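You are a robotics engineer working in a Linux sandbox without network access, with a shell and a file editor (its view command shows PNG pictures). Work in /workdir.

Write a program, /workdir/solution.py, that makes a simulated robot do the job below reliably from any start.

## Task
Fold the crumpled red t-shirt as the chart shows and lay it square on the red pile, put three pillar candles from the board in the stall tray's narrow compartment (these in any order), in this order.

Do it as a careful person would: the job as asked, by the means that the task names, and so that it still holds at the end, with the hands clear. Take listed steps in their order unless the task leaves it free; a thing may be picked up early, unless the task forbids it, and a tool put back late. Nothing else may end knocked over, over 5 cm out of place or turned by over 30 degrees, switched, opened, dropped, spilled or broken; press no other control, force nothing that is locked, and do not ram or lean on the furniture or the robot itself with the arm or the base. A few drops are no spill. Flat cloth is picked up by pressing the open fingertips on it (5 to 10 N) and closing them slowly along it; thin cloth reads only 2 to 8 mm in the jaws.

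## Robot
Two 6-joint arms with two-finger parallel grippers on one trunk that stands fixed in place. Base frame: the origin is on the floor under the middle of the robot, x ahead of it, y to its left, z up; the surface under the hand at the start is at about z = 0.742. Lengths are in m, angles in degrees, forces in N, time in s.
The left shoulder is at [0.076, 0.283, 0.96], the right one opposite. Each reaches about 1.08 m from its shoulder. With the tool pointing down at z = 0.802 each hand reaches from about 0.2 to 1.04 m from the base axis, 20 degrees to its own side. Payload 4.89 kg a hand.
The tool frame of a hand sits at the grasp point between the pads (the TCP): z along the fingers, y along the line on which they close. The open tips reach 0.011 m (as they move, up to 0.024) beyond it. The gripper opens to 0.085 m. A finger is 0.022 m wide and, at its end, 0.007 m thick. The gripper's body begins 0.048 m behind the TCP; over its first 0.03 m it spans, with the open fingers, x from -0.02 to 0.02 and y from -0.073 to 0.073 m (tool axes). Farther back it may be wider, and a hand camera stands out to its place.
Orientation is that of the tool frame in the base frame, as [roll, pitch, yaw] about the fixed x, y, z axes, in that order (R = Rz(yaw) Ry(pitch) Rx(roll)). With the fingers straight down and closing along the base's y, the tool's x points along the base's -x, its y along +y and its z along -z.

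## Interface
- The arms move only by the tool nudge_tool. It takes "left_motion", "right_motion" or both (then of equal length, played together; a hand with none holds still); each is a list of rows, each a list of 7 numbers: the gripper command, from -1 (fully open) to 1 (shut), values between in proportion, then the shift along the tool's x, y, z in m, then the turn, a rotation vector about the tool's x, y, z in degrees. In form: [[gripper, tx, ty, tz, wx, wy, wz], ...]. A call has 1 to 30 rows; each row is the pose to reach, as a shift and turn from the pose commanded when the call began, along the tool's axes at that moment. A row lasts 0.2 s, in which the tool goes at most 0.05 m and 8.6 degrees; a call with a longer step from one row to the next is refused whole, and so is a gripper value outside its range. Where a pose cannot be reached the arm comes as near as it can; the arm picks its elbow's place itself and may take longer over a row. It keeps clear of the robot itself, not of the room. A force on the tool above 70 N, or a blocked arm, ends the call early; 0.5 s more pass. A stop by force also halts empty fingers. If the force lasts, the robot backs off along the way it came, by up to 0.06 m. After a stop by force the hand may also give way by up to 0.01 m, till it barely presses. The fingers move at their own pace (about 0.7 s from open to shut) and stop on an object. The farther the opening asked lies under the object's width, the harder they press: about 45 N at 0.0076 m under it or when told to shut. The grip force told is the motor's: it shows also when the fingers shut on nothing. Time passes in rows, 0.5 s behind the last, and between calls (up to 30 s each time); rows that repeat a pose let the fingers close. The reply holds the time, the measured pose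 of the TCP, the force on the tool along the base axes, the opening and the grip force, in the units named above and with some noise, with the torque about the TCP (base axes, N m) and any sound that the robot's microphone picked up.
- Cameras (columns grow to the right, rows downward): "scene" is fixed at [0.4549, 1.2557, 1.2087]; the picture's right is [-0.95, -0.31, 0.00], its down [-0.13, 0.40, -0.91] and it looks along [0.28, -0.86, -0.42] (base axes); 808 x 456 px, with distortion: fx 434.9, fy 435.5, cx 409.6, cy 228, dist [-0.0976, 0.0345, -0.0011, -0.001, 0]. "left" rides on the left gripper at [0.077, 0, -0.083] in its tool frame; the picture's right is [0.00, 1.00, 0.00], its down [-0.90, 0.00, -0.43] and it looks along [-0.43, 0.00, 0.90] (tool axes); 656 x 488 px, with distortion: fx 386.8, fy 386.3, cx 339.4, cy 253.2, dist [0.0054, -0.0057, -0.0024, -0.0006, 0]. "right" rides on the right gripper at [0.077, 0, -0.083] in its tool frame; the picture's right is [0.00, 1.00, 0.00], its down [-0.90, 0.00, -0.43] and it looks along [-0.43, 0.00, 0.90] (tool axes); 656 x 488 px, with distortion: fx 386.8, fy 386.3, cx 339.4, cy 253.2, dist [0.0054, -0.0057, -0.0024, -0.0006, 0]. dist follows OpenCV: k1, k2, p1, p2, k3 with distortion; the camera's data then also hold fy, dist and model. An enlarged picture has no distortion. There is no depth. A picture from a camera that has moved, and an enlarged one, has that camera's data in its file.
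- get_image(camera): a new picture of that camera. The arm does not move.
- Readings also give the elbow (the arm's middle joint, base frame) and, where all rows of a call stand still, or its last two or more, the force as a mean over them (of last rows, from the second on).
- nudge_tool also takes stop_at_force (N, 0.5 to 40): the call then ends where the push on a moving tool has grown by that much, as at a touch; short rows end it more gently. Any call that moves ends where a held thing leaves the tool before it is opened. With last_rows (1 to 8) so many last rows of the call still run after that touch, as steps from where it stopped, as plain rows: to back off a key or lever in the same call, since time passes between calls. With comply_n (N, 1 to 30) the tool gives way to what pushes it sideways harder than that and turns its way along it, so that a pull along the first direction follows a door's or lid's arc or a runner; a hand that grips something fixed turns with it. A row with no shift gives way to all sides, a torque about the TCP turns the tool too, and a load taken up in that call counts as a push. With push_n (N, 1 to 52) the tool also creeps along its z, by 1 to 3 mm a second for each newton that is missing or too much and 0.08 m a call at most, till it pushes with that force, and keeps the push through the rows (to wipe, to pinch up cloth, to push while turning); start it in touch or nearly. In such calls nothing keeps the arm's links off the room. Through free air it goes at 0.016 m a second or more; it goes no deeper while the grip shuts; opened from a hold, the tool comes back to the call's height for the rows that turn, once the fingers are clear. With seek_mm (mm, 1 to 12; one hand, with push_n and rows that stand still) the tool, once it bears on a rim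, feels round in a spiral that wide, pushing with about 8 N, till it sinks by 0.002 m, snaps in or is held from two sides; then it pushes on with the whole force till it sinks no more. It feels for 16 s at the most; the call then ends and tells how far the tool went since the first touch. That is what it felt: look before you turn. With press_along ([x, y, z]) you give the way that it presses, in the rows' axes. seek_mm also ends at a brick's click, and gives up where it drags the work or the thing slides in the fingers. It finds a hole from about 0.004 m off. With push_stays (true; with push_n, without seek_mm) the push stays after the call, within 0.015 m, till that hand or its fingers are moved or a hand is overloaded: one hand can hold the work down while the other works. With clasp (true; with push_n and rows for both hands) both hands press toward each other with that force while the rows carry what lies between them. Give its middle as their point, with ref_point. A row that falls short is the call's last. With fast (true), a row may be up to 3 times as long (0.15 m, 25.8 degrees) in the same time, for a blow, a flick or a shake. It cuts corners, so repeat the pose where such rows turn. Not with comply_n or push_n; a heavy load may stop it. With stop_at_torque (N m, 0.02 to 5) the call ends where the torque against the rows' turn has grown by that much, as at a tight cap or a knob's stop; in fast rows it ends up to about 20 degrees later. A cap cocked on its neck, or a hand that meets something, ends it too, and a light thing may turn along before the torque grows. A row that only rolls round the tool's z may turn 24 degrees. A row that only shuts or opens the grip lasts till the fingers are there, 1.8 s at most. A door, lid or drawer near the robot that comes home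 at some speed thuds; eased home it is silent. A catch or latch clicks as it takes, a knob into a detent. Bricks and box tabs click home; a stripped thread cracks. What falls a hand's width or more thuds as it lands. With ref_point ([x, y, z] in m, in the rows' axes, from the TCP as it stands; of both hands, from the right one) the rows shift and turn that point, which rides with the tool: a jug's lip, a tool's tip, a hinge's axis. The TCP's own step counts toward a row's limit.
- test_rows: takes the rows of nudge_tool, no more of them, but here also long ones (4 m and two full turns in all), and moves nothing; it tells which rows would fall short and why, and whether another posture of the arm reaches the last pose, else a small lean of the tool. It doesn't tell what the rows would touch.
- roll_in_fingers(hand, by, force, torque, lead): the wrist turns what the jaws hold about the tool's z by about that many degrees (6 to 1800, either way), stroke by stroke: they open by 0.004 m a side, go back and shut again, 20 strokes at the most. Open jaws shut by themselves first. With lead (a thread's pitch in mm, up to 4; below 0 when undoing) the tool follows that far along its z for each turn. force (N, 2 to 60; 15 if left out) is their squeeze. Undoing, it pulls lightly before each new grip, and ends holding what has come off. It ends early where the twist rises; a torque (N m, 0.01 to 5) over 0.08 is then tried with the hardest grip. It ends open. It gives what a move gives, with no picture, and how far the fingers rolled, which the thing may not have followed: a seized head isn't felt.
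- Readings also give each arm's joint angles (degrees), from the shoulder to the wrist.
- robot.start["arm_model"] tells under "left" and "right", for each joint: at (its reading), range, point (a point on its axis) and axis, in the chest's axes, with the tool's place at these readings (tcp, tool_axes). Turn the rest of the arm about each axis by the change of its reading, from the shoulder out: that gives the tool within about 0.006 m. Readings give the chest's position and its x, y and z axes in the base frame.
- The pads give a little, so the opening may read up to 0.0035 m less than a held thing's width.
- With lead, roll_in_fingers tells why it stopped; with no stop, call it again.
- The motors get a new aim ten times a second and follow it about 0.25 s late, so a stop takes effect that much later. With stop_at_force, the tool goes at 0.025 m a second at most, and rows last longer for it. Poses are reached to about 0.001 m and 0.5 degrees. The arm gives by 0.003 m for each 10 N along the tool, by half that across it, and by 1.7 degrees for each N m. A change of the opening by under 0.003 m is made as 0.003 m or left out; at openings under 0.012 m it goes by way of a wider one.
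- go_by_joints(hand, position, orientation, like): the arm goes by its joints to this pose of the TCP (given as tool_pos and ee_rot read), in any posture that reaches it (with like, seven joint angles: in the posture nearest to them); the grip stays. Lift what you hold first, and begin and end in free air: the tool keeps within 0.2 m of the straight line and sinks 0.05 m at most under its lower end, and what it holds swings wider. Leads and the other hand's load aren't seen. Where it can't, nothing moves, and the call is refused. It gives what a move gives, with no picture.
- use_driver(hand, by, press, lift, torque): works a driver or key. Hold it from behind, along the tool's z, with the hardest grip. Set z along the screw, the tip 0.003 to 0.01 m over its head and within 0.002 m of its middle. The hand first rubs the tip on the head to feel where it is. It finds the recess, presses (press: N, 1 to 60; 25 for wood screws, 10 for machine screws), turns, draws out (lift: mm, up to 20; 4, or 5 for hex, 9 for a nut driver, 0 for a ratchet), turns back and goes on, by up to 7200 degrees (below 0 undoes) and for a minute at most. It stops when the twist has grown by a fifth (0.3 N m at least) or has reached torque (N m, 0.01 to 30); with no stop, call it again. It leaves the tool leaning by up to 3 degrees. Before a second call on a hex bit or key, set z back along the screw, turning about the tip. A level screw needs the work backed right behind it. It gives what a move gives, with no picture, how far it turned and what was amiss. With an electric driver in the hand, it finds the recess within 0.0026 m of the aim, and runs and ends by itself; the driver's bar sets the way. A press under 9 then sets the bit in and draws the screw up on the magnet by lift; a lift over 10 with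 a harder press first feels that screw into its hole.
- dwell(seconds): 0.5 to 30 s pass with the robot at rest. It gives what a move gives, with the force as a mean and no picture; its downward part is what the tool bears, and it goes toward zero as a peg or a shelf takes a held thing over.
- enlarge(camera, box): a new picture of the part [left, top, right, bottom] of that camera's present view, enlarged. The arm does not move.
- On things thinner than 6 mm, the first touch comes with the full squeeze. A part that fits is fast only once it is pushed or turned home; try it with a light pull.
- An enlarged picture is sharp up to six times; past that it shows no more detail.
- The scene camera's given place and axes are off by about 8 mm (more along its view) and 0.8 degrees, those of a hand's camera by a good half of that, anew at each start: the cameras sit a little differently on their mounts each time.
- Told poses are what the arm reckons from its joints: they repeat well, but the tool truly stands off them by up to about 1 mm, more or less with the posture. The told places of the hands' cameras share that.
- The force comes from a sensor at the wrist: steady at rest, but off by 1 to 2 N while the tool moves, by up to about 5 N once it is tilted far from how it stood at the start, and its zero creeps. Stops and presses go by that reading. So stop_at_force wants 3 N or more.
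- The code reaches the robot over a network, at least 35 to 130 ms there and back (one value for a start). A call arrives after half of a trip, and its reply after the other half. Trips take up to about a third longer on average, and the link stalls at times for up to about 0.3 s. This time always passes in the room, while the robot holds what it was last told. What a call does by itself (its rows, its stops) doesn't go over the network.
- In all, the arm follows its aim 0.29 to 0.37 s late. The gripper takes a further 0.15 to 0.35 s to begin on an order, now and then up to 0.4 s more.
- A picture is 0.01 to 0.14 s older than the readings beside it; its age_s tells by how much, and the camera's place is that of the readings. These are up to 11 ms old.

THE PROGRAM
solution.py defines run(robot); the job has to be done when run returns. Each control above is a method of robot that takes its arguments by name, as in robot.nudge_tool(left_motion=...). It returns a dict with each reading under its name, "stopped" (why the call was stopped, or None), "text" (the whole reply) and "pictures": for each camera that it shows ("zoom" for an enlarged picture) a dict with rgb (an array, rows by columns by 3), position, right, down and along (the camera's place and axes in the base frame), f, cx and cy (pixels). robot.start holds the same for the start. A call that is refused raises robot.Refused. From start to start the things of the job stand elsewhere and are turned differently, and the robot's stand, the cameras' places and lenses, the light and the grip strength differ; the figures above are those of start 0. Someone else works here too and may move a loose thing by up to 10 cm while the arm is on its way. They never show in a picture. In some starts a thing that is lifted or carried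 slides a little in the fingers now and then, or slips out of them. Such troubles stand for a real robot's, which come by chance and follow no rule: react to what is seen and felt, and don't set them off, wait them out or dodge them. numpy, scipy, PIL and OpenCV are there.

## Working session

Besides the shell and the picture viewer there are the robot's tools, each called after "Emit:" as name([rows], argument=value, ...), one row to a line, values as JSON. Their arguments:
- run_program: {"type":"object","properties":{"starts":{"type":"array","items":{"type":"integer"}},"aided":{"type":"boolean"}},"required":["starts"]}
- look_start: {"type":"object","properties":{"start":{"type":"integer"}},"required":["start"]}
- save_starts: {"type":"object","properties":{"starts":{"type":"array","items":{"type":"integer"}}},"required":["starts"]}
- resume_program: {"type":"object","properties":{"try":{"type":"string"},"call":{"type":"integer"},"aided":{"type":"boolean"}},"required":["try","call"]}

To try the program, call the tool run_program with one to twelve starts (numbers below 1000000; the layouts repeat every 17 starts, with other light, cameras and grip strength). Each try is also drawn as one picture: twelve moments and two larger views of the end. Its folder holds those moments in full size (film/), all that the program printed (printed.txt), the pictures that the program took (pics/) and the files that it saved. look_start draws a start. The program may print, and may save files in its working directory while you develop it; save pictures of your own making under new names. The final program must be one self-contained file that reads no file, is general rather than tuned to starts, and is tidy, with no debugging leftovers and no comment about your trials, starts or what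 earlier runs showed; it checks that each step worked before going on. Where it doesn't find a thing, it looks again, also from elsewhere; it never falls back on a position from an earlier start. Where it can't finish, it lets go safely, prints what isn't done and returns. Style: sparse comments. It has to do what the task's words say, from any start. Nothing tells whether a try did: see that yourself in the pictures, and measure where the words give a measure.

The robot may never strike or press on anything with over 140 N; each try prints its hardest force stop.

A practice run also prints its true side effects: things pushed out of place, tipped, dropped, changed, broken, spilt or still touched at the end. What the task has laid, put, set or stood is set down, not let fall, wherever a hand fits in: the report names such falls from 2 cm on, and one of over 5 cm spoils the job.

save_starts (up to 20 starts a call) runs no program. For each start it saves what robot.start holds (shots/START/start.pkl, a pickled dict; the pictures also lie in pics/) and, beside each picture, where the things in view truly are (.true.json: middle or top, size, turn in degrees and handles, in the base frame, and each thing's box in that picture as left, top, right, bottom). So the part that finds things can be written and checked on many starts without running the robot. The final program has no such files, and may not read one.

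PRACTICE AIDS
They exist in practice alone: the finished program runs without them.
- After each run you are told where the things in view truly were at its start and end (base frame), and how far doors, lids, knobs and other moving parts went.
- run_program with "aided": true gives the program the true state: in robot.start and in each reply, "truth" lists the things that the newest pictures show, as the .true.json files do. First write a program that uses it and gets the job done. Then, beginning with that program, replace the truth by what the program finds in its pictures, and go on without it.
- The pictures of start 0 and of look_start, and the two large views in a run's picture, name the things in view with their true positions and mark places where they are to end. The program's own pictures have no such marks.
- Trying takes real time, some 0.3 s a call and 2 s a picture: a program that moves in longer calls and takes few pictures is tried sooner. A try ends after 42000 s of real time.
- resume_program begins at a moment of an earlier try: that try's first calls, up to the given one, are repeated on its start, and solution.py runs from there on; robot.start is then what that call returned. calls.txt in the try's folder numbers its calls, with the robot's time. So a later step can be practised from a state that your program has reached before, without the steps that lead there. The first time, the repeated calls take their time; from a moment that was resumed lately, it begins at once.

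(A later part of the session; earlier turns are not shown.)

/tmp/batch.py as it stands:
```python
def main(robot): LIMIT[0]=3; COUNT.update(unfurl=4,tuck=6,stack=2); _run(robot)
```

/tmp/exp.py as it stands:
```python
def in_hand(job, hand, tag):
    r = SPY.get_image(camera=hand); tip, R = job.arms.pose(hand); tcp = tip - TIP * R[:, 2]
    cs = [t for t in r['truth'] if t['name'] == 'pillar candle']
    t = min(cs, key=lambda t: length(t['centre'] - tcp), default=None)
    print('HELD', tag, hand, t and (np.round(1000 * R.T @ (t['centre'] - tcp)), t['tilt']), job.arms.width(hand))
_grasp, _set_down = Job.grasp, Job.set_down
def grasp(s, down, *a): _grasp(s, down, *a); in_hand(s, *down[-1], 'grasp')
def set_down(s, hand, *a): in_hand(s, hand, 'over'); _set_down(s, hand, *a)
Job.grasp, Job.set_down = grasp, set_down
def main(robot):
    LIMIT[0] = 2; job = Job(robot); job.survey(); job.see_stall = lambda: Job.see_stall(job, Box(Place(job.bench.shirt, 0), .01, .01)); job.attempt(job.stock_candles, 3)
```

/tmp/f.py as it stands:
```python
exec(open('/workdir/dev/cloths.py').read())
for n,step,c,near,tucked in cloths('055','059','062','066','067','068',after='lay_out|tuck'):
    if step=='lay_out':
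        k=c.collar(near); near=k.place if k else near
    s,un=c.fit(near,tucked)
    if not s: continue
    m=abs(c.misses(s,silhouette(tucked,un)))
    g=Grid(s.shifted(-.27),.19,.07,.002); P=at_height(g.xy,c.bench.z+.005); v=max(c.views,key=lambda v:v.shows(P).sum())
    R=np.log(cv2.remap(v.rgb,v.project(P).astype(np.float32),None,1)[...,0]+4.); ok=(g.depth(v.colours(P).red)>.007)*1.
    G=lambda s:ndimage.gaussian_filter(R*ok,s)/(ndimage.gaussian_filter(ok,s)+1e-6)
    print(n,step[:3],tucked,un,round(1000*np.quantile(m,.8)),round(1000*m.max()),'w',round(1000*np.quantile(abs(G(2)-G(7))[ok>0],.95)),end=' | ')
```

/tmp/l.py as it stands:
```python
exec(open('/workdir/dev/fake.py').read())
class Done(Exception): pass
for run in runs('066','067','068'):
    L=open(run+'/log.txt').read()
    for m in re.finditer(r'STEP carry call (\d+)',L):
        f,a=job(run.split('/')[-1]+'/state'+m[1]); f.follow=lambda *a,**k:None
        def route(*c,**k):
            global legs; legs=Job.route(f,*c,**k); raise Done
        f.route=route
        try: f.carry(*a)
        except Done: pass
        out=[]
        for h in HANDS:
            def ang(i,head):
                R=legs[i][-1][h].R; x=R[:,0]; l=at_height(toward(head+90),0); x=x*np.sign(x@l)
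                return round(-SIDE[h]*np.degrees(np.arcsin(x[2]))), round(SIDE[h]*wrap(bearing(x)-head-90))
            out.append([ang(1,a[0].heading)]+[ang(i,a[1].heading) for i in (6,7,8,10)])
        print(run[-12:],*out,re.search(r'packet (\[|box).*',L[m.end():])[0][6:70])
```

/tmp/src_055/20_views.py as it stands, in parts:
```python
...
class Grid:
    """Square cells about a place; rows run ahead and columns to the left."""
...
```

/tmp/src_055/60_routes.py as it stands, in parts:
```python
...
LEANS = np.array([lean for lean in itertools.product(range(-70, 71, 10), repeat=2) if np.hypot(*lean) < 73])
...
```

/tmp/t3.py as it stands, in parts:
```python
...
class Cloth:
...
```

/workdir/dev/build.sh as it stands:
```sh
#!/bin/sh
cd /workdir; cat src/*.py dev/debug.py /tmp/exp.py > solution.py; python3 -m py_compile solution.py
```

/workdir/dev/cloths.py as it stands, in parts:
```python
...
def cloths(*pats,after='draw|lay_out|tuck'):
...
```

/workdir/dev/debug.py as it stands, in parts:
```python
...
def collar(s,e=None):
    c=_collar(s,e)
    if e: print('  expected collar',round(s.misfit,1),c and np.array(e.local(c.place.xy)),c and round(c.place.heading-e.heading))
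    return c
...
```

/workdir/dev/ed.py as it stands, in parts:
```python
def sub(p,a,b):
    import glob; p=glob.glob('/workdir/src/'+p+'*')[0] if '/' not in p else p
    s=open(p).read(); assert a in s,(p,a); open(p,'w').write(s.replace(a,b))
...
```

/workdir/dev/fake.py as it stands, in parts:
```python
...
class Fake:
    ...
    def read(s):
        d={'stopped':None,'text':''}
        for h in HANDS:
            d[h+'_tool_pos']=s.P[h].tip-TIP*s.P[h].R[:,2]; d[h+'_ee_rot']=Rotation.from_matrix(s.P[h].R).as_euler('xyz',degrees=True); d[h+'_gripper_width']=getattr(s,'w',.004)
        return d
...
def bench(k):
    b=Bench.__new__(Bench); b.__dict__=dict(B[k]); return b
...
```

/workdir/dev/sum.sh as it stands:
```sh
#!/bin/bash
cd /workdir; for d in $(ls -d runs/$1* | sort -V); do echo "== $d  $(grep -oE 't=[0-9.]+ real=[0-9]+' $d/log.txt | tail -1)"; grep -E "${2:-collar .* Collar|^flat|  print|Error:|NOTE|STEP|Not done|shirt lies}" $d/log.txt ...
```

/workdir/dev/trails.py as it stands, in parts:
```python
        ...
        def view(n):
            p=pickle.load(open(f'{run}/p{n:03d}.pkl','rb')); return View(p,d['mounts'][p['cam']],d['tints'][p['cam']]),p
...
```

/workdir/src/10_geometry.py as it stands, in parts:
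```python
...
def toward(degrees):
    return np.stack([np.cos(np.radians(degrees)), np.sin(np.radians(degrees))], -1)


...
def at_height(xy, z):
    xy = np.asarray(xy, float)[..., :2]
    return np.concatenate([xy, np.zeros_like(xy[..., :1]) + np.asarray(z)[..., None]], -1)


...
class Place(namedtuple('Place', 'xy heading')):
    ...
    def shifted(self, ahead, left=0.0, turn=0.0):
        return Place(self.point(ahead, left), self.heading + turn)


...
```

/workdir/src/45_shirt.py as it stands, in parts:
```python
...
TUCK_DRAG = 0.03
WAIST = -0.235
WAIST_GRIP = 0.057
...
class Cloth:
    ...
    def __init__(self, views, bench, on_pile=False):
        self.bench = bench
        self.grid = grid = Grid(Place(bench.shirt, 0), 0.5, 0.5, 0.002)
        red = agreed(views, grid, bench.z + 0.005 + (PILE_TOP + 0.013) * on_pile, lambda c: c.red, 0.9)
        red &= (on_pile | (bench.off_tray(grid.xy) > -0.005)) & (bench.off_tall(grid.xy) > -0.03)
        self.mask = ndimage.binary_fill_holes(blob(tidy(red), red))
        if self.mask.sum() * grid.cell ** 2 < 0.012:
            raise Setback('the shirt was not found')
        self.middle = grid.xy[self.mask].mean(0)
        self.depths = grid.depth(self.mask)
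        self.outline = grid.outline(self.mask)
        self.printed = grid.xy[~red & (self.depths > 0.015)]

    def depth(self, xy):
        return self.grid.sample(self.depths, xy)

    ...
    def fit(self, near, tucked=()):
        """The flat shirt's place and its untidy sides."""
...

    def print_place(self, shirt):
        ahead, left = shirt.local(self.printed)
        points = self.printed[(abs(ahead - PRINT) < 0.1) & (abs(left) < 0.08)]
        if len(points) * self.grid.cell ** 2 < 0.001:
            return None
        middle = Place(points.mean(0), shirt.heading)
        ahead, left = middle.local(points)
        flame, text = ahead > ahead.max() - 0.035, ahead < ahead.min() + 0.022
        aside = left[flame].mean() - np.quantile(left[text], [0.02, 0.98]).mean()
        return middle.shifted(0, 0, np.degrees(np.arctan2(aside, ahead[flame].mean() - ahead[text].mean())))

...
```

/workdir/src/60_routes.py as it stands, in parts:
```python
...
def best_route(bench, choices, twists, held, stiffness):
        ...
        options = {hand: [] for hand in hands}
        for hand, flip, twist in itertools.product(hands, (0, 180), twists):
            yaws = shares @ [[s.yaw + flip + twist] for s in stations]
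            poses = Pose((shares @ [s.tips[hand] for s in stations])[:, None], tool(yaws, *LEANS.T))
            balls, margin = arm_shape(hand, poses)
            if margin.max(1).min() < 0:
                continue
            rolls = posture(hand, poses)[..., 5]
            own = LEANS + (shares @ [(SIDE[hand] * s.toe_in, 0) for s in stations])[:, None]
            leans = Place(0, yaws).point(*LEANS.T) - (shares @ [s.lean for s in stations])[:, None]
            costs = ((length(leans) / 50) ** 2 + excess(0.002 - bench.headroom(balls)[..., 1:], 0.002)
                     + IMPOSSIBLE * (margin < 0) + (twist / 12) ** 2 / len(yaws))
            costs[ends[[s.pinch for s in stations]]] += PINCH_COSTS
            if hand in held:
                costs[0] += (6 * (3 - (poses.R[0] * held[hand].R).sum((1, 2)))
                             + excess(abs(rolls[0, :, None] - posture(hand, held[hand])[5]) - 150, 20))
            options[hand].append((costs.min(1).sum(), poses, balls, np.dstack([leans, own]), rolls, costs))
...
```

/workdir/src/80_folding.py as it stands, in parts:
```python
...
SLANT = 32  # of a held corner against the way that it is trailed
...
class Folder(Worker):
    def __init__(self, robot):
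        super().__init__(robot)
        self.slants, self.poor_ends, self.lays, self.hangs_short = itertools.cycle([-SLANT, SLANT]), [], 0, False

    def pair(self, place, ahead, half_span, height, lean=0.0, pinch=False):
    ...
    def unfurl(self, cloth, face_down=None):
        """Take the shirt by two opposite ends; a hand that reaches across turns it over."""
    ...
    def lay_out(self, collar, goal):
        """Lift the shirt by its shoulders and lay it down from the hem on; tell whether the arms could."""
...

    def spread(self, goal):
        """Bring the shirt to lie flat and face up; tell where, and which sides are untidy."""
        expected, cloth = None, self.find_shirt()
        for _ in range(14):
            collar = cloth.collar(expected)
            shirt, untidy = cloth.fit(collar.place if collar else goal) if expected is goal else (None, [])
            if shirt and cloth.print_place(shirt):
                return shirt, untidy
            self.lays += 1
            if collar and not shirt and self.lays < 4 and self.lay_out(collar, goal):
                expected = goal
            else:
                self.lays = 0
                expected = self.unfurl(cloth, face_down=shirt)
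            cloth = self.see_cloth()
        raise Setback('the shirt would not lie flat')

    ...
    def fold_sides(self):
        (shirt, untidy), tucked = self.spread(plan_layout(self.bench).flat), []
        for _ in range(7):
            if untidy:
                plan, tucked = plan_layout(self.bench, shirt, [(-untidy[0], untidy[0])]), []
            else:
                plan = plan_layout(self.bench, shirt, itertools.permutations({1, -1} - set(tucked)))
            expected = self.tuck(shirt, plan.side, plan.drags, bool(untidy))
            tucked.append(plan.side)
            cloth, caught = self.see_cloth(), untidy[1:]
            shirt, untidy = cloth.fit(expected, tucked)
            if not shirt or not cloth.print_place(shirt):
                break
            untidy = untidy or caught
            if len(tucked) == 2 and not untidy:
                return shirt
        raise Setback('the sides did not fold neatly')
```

```bash
cd /workdir; nproc; cat dev/ed.py; python3 - <<'E'
import sys; sys.path.insert(0,'dev')
from ed import *
sub('60',"own = LEANS + (shares","own = LEANS * toward(flip)[0] + (shares")
E
dev/build.sh; python3 /tmp/l.py; python3 /tmp/f.py
```

```text
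2
def sub(p,a,b):
    import glob; p=glob.glob('/workdir/src/'+p+'*')[0] if '/' not in p else p
    s=open(p).read(); assert a in s,(p,a); open(p,'w').write(s.replace(a,b))
def cut(p,a,b,new):
    import glob; p=glob.glob('/workdir/src/'+p+'*')[0] if '/' not in p else p
    s=open(p).read(); i=s.index(a); j=s.index(b,i) if b else len(s); open(p,'w').write(s[:i]+new+s[j:])
067_start172 [(10, 0), (20, -4), (20, -4), (19, -5), (18, -7)] [(10, 0), (20, -4), (20, -4), (19, -5), (18, -7)]  [-0.007 -0.012] -4.1 ext [ 0.125 -0.119  0.134 -0.092]
066_start173 [(10, 0), (20, 0), (20, 0), (20, -2), (20, -4)] [(10, 15), (20, 13), (20, 13), (20, 11), (19, 10)]  [-0.01  -0.006] -2.0 ext [ 0.141 -0.115  0.123 -0.096]
067_start176 [(10, 15), (20, 11), (20, 13), (20, 11), (19, 10)] [(10, 0), (20, -2), (20, -2), (20, -4), (18, -7)]  [-0.008 -0.001] -0.8 ext [ 0.13  -0.119  0.104 -0.099]
066_start177 [(10, 0), (20, 2), (20, 2), (20, 0), (20, -2)] [(0, 0), (10, -1), (10, -1), (10, -2), (9, -3)]  [-0.008 -0.002] -0.0 ext [ 0.132 -0.117  0.106 -0.11 ]
066_start179 [(10, 0), (19, -5), (20, -4), (19, -5), (18, -7)] [(10, -15), (18, -22), (19, -20), (19, -20), (18, -22)]  [-0.011 -0.016] -0.6 ext [ 0.134 -0.121  0.139 -0.096]
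066_start182 [(0, 0), (0, 0), (0, 0), (0, 0), (0, 0)] [(20, 0), (40, -4), (40, 0), (40, -4), (39, -9)]  [-0.01  -0.007] -3.2 ext [ 0.138 -0.118  0.121 -0.105]
068_start187 [(0, 0), (10, -3), (10, -2), (10, -3), (9, -3)] [(20, 0), (28, -9), (29, -6), (29, -6), (30, -3)]  box [235 223] ext [250 242] at [ 118 -484] -3.5 out 12 print [-
068_start188 [(10, 0), (20, 0), (20, 0), (20, -2), (20, -4)] [(10, 15), (20, 13), (20, 13), (20, 11), (19, 10)]  box [236 209] ext [243 230] at [-5 -6] 0.7 out 11 print [-56   
068_start192 [(0, 0), (9, -3), (10, -3), (10, -3), (9, -3)] [(20, -15), (29, -21), (30, -18), (29, -21), (28, -24)]  box [232 206] ext [242 217] at [ -3 -11] 3.0 out 6 print [-54  
055:120:21 lay [] [1] 4 17 w 23 | 055:123:31 lay [] [1] 6 10 w 37 | 055:123:39 lay [] [] 7 14 w 17 | 055:123:42 tuc [1] [] 5 11 w 26 | 055:123:45 tuc [1, -1] [] 7 12 w 23 | 055:126:26 lay [] [1] 8 27 w 31 | 055:126:42 lay [] [1, -1] 8 13 w 26 | 055:128:19 lay [] [] 8 22 w 23 | 055:128:22 tuc [-1] [] 7 28 w 28 | 055:128:25 tuc [-1, 1] [] 5 13 w 26 | 059:137:21 lay [] [1] 8 13 w 18 | 059:137:24 tuc [-1] [] 9 14 w 20 | 059:137:27 tuc [-1, 1] [] 9 19 w 34 | 059:141:29 lay [] [1] 5 10 w 15 | 059:141:32 tuc [-1] [] 10 16 w 18 | 059:141:35 tuc [-1, 1] [] 7 21 w 29 | 062:154:21 lay [] [] 3 7 w 21 | 062:154:24 tuc [-1] [] 4 14 w 21 | 062:154:27 tuc [-1, 1] [1] 3 17 w 30 | 062:154:30 tuc [-1] [] 5 20 w 17 | 062:154:33 tuc [-1, 1] [] 5 22 w 20 | 062:161:21 lay [] [] 6 19 w 15 | 067:172:21 lay [] [] 8 28 w 17 | 067:172:24 tuc [-1] [] 6 10 w 27 | 067:172:27 tuc [-1, 1] [] 5 7 w 26 | 066:173:21 lay [] [] 7 23 w 21 | 066:173:24 tuc [1] [] 8 14 w 31 | 066:173:27 tuc [1, -1] [] 12 16 w 34 | 067:176:21 lay [] [1] 5 13 w 19 | 067:176:24 tuc [-1] [-1] 6 15 w 24 | 067:176:27 tuc [1] [] 9 17 w 40 | 067:176:30 tuc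 [1, -1] [] 7 19 w 29 | 066:177:21 lay [] [] 12 33 w 24 | 066:177:24 tuc [-1] [] 8 17 w 44 | 066:177:27 tuc [-1, 1] [] 8 14 w 29 | 066:179:21 lay [] [1] 7 9 w 18 | 066:179:24 tuc [-1] [] 8 20 w 20 | 066:179:27 tuc [-1, 1] [] 7 20 w 20 | 066:182:32 lay [] [1] 6 11 w 27 | 066:182:35 tuc [-1] [] 10 18 w 41 | 066:182:38 tuc [-1, 1] [] 7 16 w 24 | 068:187:21 lay [] [] 7 12 w 22 | 068:187:31 lay [] [] 8 12 w 17 | 068:187:34 tuc [-1] [] 6 10 w 22 | 068:187:37 tuc [-1, 1] [] 7 15 w 30 | 068:188:21 lay [] [] 6 14 w 20 | 068:188:24 tuc [1] [1] 11 16 w 30 | 068:188:27 tuc [-1] [] 9 18 w 19 | 068:188:30 tuc [-1, 1] [] 5 22 w 22 | 068:192:35 lay [] [-1] 8 31 w 63 | 068:192:38 tuc [1] [] 9 31 w 27 | 068:192:41 tuc [-1] [1] 6 10 w 44 | 068:192:44 tuc [-1] [1] 6 10 w 43 | 068:192:47 tuc [-1, 1] [] 11 21 w 63 | 068:195:21 lay [] [-1] 6 9 w 16 | 
```

```bash
cd /workdir; python3 - <<'E'
import sys; sys.path.insert(0,'dev')
from ed import *
sub('45',"        self.bench = bench\n        self.grid = grid","        self.views, self.bench = views, bench\n        self.grid = grid")
sub('45',"    def print_place(self, shirt):",'''    def creases(self, shirt):
        """How strongly the shading varies between the fold lines."""
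        grid = Grid(shirt.shifted(-0.27), 0.19, 0.07, 0.002)
        colours = max((view.colours(at_height(grid.xy, self.bench.z + 0.005)) for view in self.views),
                      key=lambda c: c.shown.sum())
        shade, plain = np.log(colours.light) + colours.warm, grid.depth(colours.red) > 0.007
        fine, coarse = (ndimage.gaussian_filter(shade * plain, cells) / ndimage.gaussian_filter(plain + 1e-6, cells)
                        for cells in (2, 7))
        return np.quantile(abs(fine - coarse)[plain], 0.95) if plain.any() else np.inf

    def print_place(self, shirt):''')
sub('80',"""        self.slants, self.poor_ends, self.lays, self.hangs_short = itertools.cycle([-SLANT, SLANT]), [], 0, False
""","""        self.slants, self.poor_ends, self.hangs_short = itertools.cycle([-SLANT, SLANT]), [], False
        self.lays, self.crease_limit = 0, 0.05
""")
sub('80',"    def spread(self, goal):",'''    def smooth(self, cloth, shirt):
        """Slanting light deepens creases, so the limit gives a little with each refusal."""
        smooth = cloth.creases(shirt) < self.crease_limit
        self.crease_limit += 0.004 * (not smooth)
        return smooth

    def spread(self, goal):''')
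sub('80',"""            if shirt and cloth.print_place(shirt):
                return shirt, untidy
            self.lays += 1
            if collar and not shirt and self.lays < 4 and self.lay_out(collar, goal):""","""            face_down = shirt if shirt and not cloth.print_place(shirt) else None
            if shirt and not face_down and self.smooth(cloth, shirt):
                return shirt, untidy
            self.lays += 1
            if collar and not face_down and self.lays < 4 and self.lay_out(collar, goal):""")
sub('80',"self.unfurl(cloth, face_down=shirt)","self.unfurl(cloth, face_down)")
sub('80',"""            if len(tucked) == 2 and not untidy:
                return shirt
""","""            if len(tucked) == 2 and not untidy:
                if self.smooth(cloth, shirt):
                    return shirt
                break
""")
open('dev/debug.py','a').write('''_creases = Cloth.creases
def creases(c, s):
    w = _creases(c, s); print('  creases %.3f' % w); return w
Cloth.creases = creases
''')
E
echo 'def main(robot): LIMIT[0]=5; COUNT.update(unfurl=6,tuck=8,stack=2); _run(robot)' > /tmp/batch.py; cp /tmp/batch.py /tmp/exp.py; dev/build.sh
cat > /tmp/f2.py <<'E'
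exec(open('/workdir/dev/cloths.py').read())
for n,step,c,near,tucked in cloths('068',after='lay_out|tuck'):
    if step=='lay_out':
        k=c.collar(near); near=k.place if k else near
    s,un=c.fit(near,tucked)
    if s: print(n,step[:3],round(1000*c.creases(s)),end=' | ')
E
python3 /tmp/f2.py
```

```text
068:187:21 lay 21 | 068:187:31 lay 17 | 068:187:34 tuc 21 | 068:187:37 tuc 30 | 068:188:21 lay 20 | 068:188:24 tuc 30 | 068:188:27 tuc 19 | 068:188:30 tuc 21 | 068:192:35 lay 62 | 068:192:38 tuc 27 | 068:192:41 tuc 43 | 068:192:44 tuc 43 | 068:192:47 tuc 63 | 068:195:21 lay 16 | 
```

Emit:
run_program(starts=[208,214,215,217], aided=true)

```text
start 208: the program ran to its end; ended at 419 s after 162 calls; force stops 0; side effects: none; picture: runs/070_start208/film.png
truly, at the start (base frame, m): red t-shirt middle [0.774, -0.27, 0.774], its own corners (two of the hem, then the upper outer ends) [[0.757, -0.349, 0.753], [0.663, -0.204, 0.753], [0.793, -0.203, 0.752], [0.789, -0.289, 0.752]], the middle of its top edge [0.794, -0.201, 0.753], 19% lying open; pillar candle middle [0.454, -0.189, 0.794], turned 118.0 degrees; stall tray's narrow compartment top [0.548, 0.491, 0.753], turned -109.0 degrees; pillar candle middle [0.518, -0.155, 0.794], turned 118.0 degrees; pillar candle middle [0.391, -0.223, 0.794], turned 118.0 degrees; plastic tray middle [0.756, -0.285, 0.765], turned -84.0 degrees; board middle [0.463, -0.184, 0.752], turned 118.0 degrees; folded red t-shirt middle [0.713, 0.434, 0.784], turned -108.0 degrees
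truly, at the end (base frame, m): red t-shirt middle [0.697, 0.431, 0.809], its own corners (two of the hem, then the upper outer ends) [[0.834, 0.439, 0.802], [0.802, 0.348, 0.814], [0.749, 0.473, 0.808], [0.723, 0.363, 0.809]], the middle of its top edge [0.799, 0.386, 0.818], 25% lying open; pillar candle middle [0.573, 0.56, 0.791], turned 96.0 degrees; stall tray's narrow compartment top [0.547, 0.491, 0.753], turned -110.0 degrees; pillar candle middle [0.546, 0.49, 0.791], turned 163.0 degrees; pillar candle middle [0.52, 0.42, 0.791], turned -175.0 degrees; folded red t-shirt middle [0.711, 0.43, 0.784], turned -110.0 degrees; stall tray middle [0.682, 0.441, 0.758], turned -110.0 degrees; folded red t-shirt middle [0.715, 0.421, 0.763], turned -111.0 degrees

start 214: the program ran to its end; ended at 407 s after 162 calls; force stops 0; side effects: none; picture: runs/070_start214/film.png
truly, at the start (base frame, m): red t-shirt middle [0.746, -0.428, 0.776], its own corners (two of the hem, then the upper outer ends) [[0.682, -0.476, 0.755], [0.705, -0.305, 0.755], [0.804, -0.389, 0.754], [0.745, -0.452, 0.754]], the middle of its top edge [0.807, -0.388, 0.755], 19% lying open; pillar candle middle [0.411, -0.237, 0.796], turned 119.0 degrees; stall tray's narrow compartment top [0.831, 0.452, 0.755], turned -139.0 degrees; pillar candle middle [0.537, -0.167, 0.796], turned 119.0 degrees; pillar candle middle [0.474, -0.202, 0.796], turned 119.0 degrees; plastic tray middle [0.723, -0.427, 0.767], turned -125.0 degrees; board middle [0.483, -0.197, 0.754], turned 119.0 degrees
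truly, at the end (base frame, m): red t-shirt middle [0.936, 0.324, 0.81], its own corners (two of the hem, then the upper outer ends) [[1.047, 0.254, 0.805], [0.981, 0.187, 0.809], [0.969, 0.316, 0.817], [0.925, 0.267, 0.815]], the middle of its top edge [1.008, 0.242, 0.824], 27% lying open; pillar candle middle [0.884, 0.5, 0.793], turned 96.0 degrees; stall tray's narrow compartment top [0.831, 0.452, 0.755], turned -140.0 degrees; pillar candle middle [0.828, 0.45, 0.793], turned 141.0 degrees; pillar candle middle [0.772, 0.403, 0.793], turned 164.0 degrees; folded red t-shirt middle [0.942, 0.317, 0.786], turned -140.0 degrees; stall tray middle [0.923, 0.341, 0.76], turned -140.0 degrees; folded red t-shirt middle [0.947, 0.313, 0.765], turned -141.0 degrees

start 215: the program ran to its end; ended at 407 s after 162 calls; force stops 0; side effects: none; picture: runs/070_start215/film.png
truly, at the start (base frame, m): red t-shirt middle [0.82, -0.363, 0.769], its own corners (two of the hem, then the upper outer ends) [[0.768, -0.425, 0.747], [0.753, -0.252, 0.747], [0.868, -0.312, 0.747], [0.825, -0.387, 0.747]], the middle of its top edge [0.87, -0.31, 0.748], 19% lying open; pillar candle middle [0.521, -0.157, 0.788], turned 6.0 degrees; stall tray's narrow compartment top [0.656, 0.408, 0.748], turned -99.0 degrees; pillar candle middle [0.529, -0.228, 0.788], turned 6.0 degrees; pillar candle middle [0.536, -0.3, 0.788], turned 6.0 degrees; board middle [0.53, -0.238, 0.746], turned 6.0 degrees; plastic tray middle [0.797, -0.367, 0.76], turned -111.0 degrees
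truly, at the end (base frame, m): red t-shirt middle [0.816, 0.374, 0.803], its own corners (two of the hem, then the upper outer ends) [[0.948, 0.404, 0.796], [0.927, 0.315, 0.798], [0.878, 0.388, 0.811], [0.86, 0.343, 0.803]], the middle of its top edge [0.926, 0.357, 0.802], 26% lying open; pillar candle middle [0.665, 0.481, 0.785], turned 96.0 degrees; pillar candle middle [0.649, 0.408, 0.785], turned -17.0 degrees; pillar candle middle [0.637, 0.335, 0.785], turned 96.0 degrees; folded red t-shirt middle [0.825, 0.376, 0.779], turned -99.0 degrees; stall tray middle [0.795, 0.382, 0.753], turned -100.0 degrees; folded red t-shirt middle [0.836, 0.379, 0.758], turned -101.0 degrees

start 217: the program ran to its end; ended at 1022 s after 352 calls; force stops 0; side effects: none; picture: runs/070_start217/film.png
truly, at the start (base frame, m): red t-shirt middle [0.799, -0.321, 0.766], its own corners (two of the hem, then the upper outer ends) [[0.777, -0.399, 0.744], [0.693, -0.248, 0.744], [0.822, -0.256, 0.744], [0.813, -0.341, 0.744]], the middle of its top edge [0.823, -0.253, 0.745], 19% lying open; pillar candle middle [0.506, -0.338, 0.785], turned 178.0 degrees; stall tray's narrow compartment top [0.41, 0.364, 0.745], turned -70.0 degrees; pillar candle middle [0.509, -0.266, 0.785], turned 178.0 degrees; pillar candle middle [0.512, -0.194, 0.785], turned 178.0 degrees; board middle [0.51, -0.256, 0.743], turned 178.0 degrees; plastic tray middle [0.78, -0.335, 0.757], turned -88.0 degrees; folded red t-shirt middle [0.575, 0.424, 0.776], turned -69.0 degrees; stall tray middle [0.545, 0.414, 0.75], turned -70.0 degrees
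truly, at the end (base frame, m): red t-shirt middle [0.569, 0.415, 0.801], its own corners (two of the hem, then the upper outer ends) [[0.683, 0.492, 0.796], [0.701, 0.431, 0.798], [0.587, 0.479, 0.802], [0.606, 0.439, 0.791]], the middle of its top edge [0.678, 0.439, 0.812], 26% lying open; pillar candle middle [0.392, 0.434, 0.782], turned -93.0 degrees; stall tray's narrow compartment top [0.414, 0.362, 0.745], turned -72.0 degrees; pillar candle middle [0.416, 0.362, 0.782], turned -160.0 degrees; pillar candle middle [0.437, 0.293, 0.782], turned -70.0 degrees; folded red t-shirt middle [0.581, 0.416, 0.776], turned -71.0 degrees; stall tray middle [0.551, 0.407, 0.75], turned -72.0 degrees; folded red t-shirt middle [0.588, 0.425, 0.755], turned -73.0 degrees
```

```bash
cd /workdir; W=200 dev/sum.sh 070 'STEP|NOTE|^packet|Error:|shirt lies|creases' | sed -E 's/Place\(.*//'; ASP=1.05 python3 dev/sheet.py 070 5 315 '^top |^packet'
```

```text
== runs/070_start208  t=419.3 real=2501
STEP unfurl call 21 t=47.9
STEP draw call 35 t=92.7 right 
STEP lay_out call 43 t=118.9 
  creases 0.023
STEP tuck call 55 t=156.9 
STEP tuck call 66 t=195.0 
  creases 0.025
STEP stack call 77 t=231.0 
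STEP slide_tray call 79 t=235.1 
STEP carry call 88 t=250.5 
STEP square_up call 97 t=284.4
packet box [235 192] ext [248 201] at [-5 -1] 1.9 out 10 print [-47   0] -3 fault -6
packet true [(-117, -86), (99, -95), (106, 85), (-113, 88), (115, 54), (118, -43), (23, 56), (39, -57)] high 34
packet patted [(-117, -86), (99, -95), (106, 85), (-113, 88), (115, 54), (118, -43), (23, 56), (39, -57)] high 34
STEP slide_tray call 105 t=311.6 
STEP stock_candles call 114 t=325.7
The shirt lies folded on the pile and three candles stand in the narrow compartment.
== runs/070_start214  t=406.7 real=2388
STEP unfurl call 21 t=45.6
STEP draw call 35 t=88.5 right 
STEP lay_out call 43 t=114.7 
  creases 0.018
STEP tuck call 55 t=146.5 
STEP tuck call 66 t=182.7 
  creases 0.021
STEP stack call 77 t=216.2 
STEP slide_tray call 79 t=221.1 
STEP carry call 88 t=236.3 
STEP square_up call 97 t=269.0
packet box [237 199] ext [252 208] at [ 0 -2] 0.7 out 12 print [-48  10] 1 fault -4
packet true [(-109, -92), (92, -102), (108, 96), (-112, 95), (117, 43), (128, -51), (20, 20), (30, -45)] high 34
packet patted [(-109, -92), (92, -102), (108, 96), (-112, 95), (117, 43), (128, -51), (20, 20), (30, -45)] high 34
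STEP slide_tray call 105 t=295.1 
STEP stock_candles call 114 t=310.1
The shirt lies folded on the pile and three candles stand in the narrow compartment.
== runs/070_start215  t=406.6 real=2564
STEP unfurl call 21 t=44.1
STEP draw call 35 t=87.6 right 
STEP lay_out call 43 t=111.8 
  creases 0.020
STEP tuck call 55 t=146.3 
STEP tuck call 66 t=185.3 
  creases 0.038
STEP stack call 77 t=218.1 
STEP slide_tray call 79 t=222.1 
STEP carry call 88 t=236.9 
STEP square_up call 97 t=274.6
packet box [231 195] ext [246 209] at [-4 -1] -1.3 out 12 print [-42  12] 0 fault -2
packet true [(-115, 80), (-120, -83), (91, -105), (111, 92), (120, 52), (116, -38), (54, 24), (45, -25)] high 35
packet patted [(-115, 80), (-120, -83), (91, -105), (111, 92), (120, 52), (116, -38), (54, 24), (45, -25)] high 35
STEP slide_tray call 105 t=301.8 
STEP stock_candles call 114 t=317.2
The shirt lies folded on the pile and three candles stand in the narrow compartment.
== runs/070_start217  t=1021.7 real=6565
STEP unfurl call 21 t=45.6
STEP draw call 33 t=89.7 right 
STEP lay_out call 41 t=112.3 
  creases 0.021
STEP tuck call 53 t=146.0 
STEP tuck call 64 t=180.2 
  creases 0.029
STEP stack call 75 t=205.1 
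STEP slide_tray call 77 t=208.1 
STEP carry call 86 t=227.0 
STEP square_up call 95 t=261.8
packet box [237 203] ext [256 215] at [ 3 -3] 2.6 out 17 print [-63   0] -5 fault 1
packet true [(-121, 93), (-120, -92), (129, -76), (106, 106), (113, 61), (133, -28), (35, 40), (18, -16)] high 33
packet box [237 201] ext [256 211] at [ 3 -3] 1.8 out 17 print [-62  -1] -4 fault 1
packet true [(-119, 93), (-119, -91), (129, -74), (106, 105), (115, 60), (134, -26), (35, 40), (19, -15)] high 34
packet patted [(-119, 93), (-119, -91), (129, -74), (106, 105), (115, 60), (134, -26), (35, 40), (19, -15)] high 34
NOTE the folded shirt is not neat and square on the pile ['place_shirt', 'traced', 'stack'] t=301.3
STEP slide_tray call 107 t=301.3 
STEP open_packet call 116 t=321.9 
STEP unfurl call 128 t=362.9
NOTE the shirt was not found ['place_shirt', 'fold_sides', 'spread', 'traced', 'unfurl', 'take_far_end', '_cloth', '__init__'] t=393.2
STEP unfurl call 144 t=420.6
NOTE the shirt was not found ['place_shirt', 'fold_sides', 'spread', 'traced', 'unfurl', 'take_far_end', '_cloth', '__init__'] t=452.1
STEP unfurl call 161 t=479.5
NOTE the shirt was not found ['place_shirt', 'fold_sides', 'spread', 'traced', 'unfurl', 'take_far_end', '_cloth', '__init__'] t=511.0
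STEP unfurl call 178 t=539.9
STEP draw call 191 t=584.5 left 
STEP lay_out call 199 t=606.9 
STEP unfurl call 211 t=639.8 
STEP draw call 223 t=687.4 left 
STEP lay_out call 231 t=712.4 
  creases 0.019
STEP tuck call 243 t=750.8 
STEP tuck call 254 t=784.9 
  creases 0.026
STEP stack call 265 t=815.3 
STEP slide_tray call 267 t=818.4 
STEP carry call 276 t=840.1 
STEP square_up call 285 t=877.4
packet box [237 198] ext [250 209] at [-1  1] 0.4 out 10 print [-57 -12] -1 fault -2
packet true [(-114, 95), (-110, -95), (91, -105), (119, 65), (121, 44), (120, -19), (25, 60), (32, 16)] high 34
packet patted [(-114, 95), (-110, -95), (91, -105), (119, 65), (121, 44), (120, -19), (25, 60), (32, 16)] high 34
STEP slide_tray call 293 t=903.9 
STEP stock_candles call 302 t=922.9
The shirt lies folded on the pile and three candles stand in the narrow compartment.
```

View /tmp/a.png

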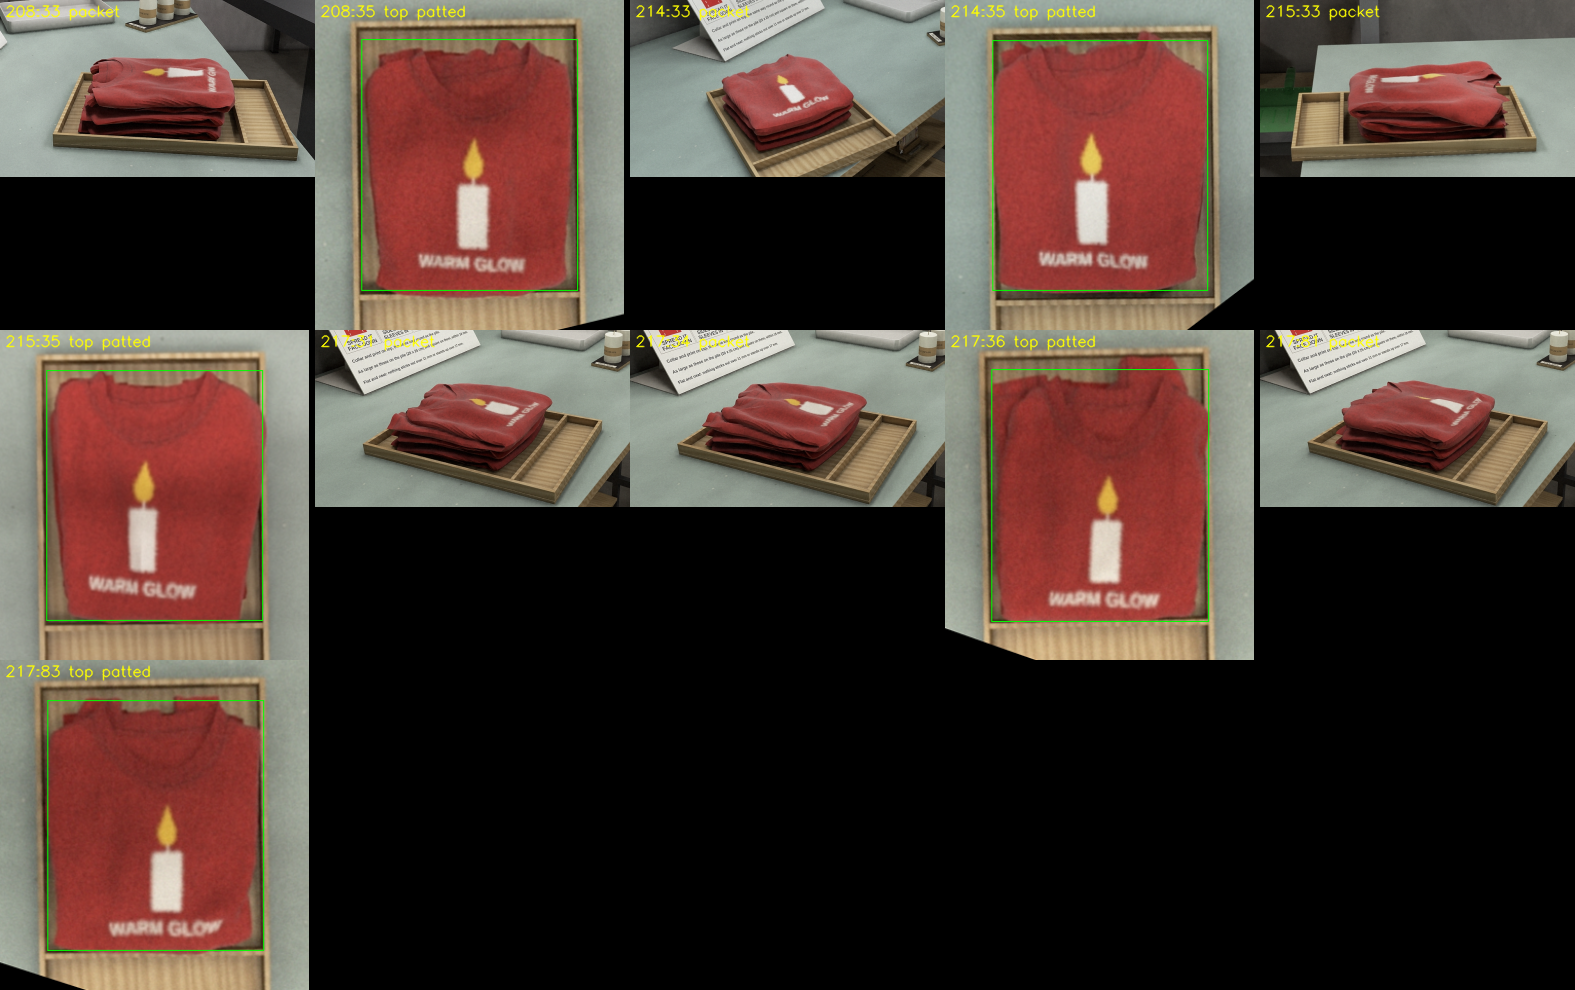

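```bash
cd /workdir; cat dev/sheet.py | head -30; ASP=1 python3 dev/sheet.py 070 9 175 ortho; cp -r src src_bak_070
```

```text
import sys,glob,pickle,cv2,numpy as np,os,re
# sheet.py RUNPREFIX cols width [ids or tag regex]
runs=sorted(glob.glob(f'/workdir/runs/{sys.argv[1]}' + ('' if '_' in sys.argv[1] else '_*')),key=lambda r:int(r.split('start')[-1]))
cols=int(sys.argv[2]); W=int(sys.argv[3]); H=int(W*float(os.environ.get("ASP",.66)))
sel=sys.argv[4:]
ims=[]
for run in runs:
  fs=sorted(glob.glob(run+'/p[0-9]*.pkl'))
  for j,f in enumerate(fs):
    p=pickle.load(open(f,'rb')); n=int(os.path.basename(f)[1:4])
    if sel and not any((int(s) in (n,j-len(fs))) if re.fullmatch(r'-?\d+',s) else re.search(s,p.get('tag','')) for s in sel): continue
    im=p['rgb'][:,:,::-1]
    if im.shape[1]==808 and 'CROP' in os.environ:
        x0,y0,x1,y1=map(int,os.environ['CROP'].split(',')); im=im[y0:y1,x0:x1]
    if 'box' in p:
        im=im.copy(); x0,x1,y0,y1=p['box']; r=(x1-x0)/im.shape[0]
        for x in np.arange(np.ceil(x0*10)/10,x1,.1):
            cv2.putText(im,'%.1f'%x,(2,int((x1-x)/r)),0,.5,(255,255,0),1)
            for y in np.arange(np.ceil(y0*10)/10,y1,.1):
                cv2.drawMarker(im,(int((y1-y)/r),int((x1-x)/r)),(255,255,0),0,7)
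                cv2.putText(im,'%.1f'%y,(int((y1-y)/r)-10,im.shape[0]-4),0,.5,(255,255,0),1)
    k=min(W/im.shape[1],H/im.shape[0]); im=cv2.resize(im,None,fx=k,fy=k,interpolation=cv2.INTER_AREA)[:H,:W]
    c=np.zeros((H,W,3),np.uint8); c[:im.shape[0],:im.shape[1]]=im
    cv2.putText(c,run.split('start')[-1]+':'+str(n)+' '+p.get('tag',''),(5,16),0,.5,(0,255,255),1,cv2.LINE_AA); ims.append(c)
while len(ims)%cols: ims.append(c*0)
cv2.imwrite('/tmp/a.png',np.vstack([np.hstack(ims[j:j+cols]) for j in range(0,len(ims),cols)]))
```

View /tmp/a.png

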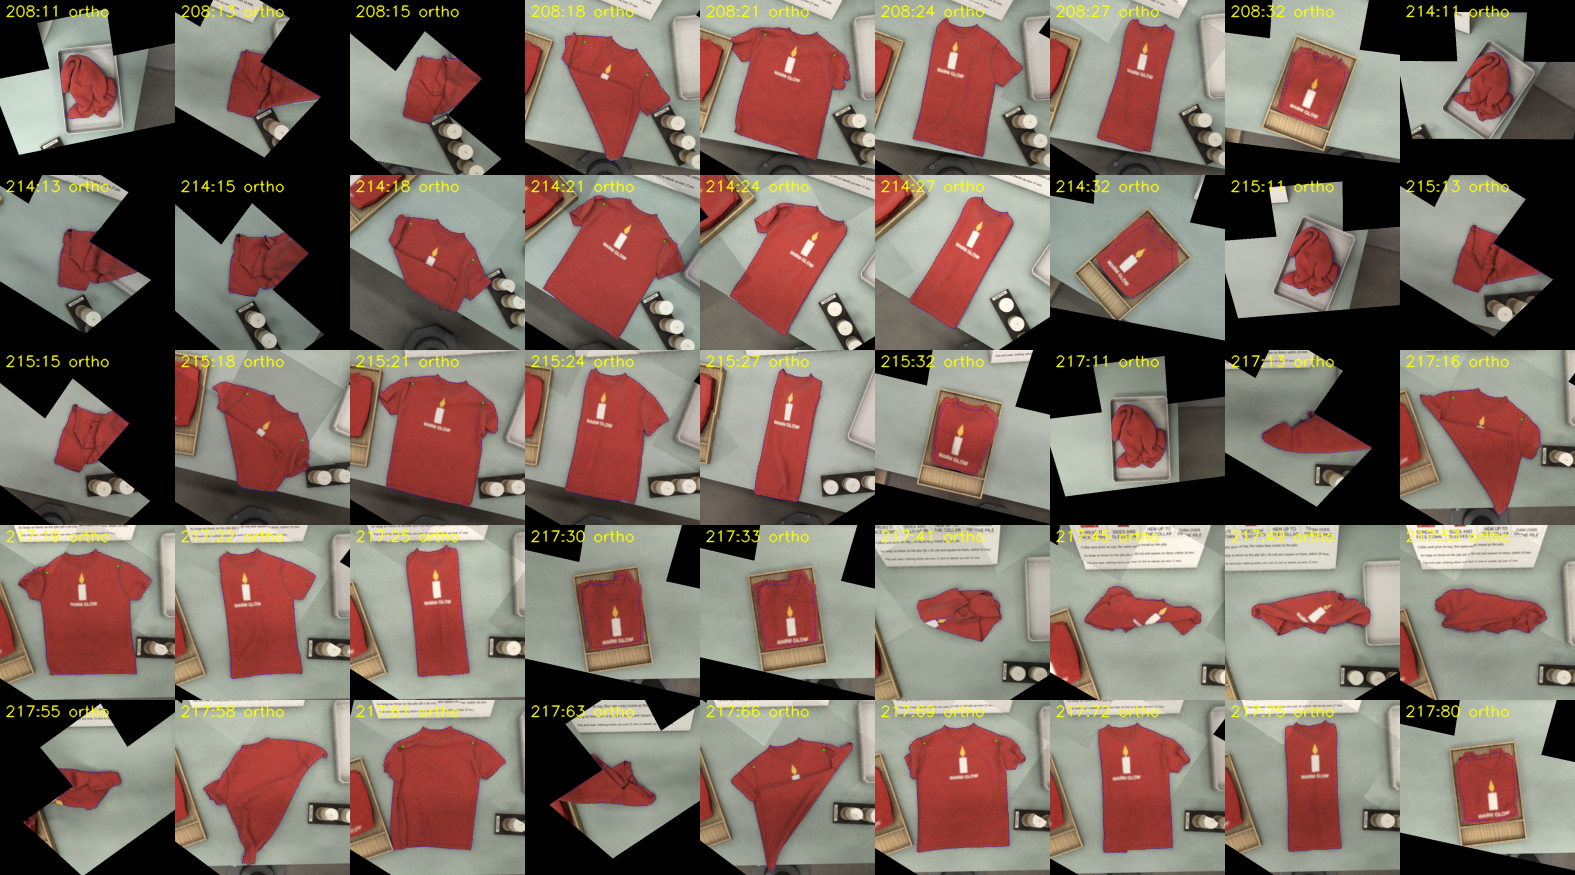

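```bash
cd /workdir; sed -i 's/^WAIST = -0.235/WAIST = -0.237/' src/45_shirt.py; echo 'def main(robot): LIMIT[0]=5; COUNT.update(unfurl=6,tuck=8,stack=2); _run(robot)' > /tmp/exp.py; dev/build.sh
```

```text
(no output)
```

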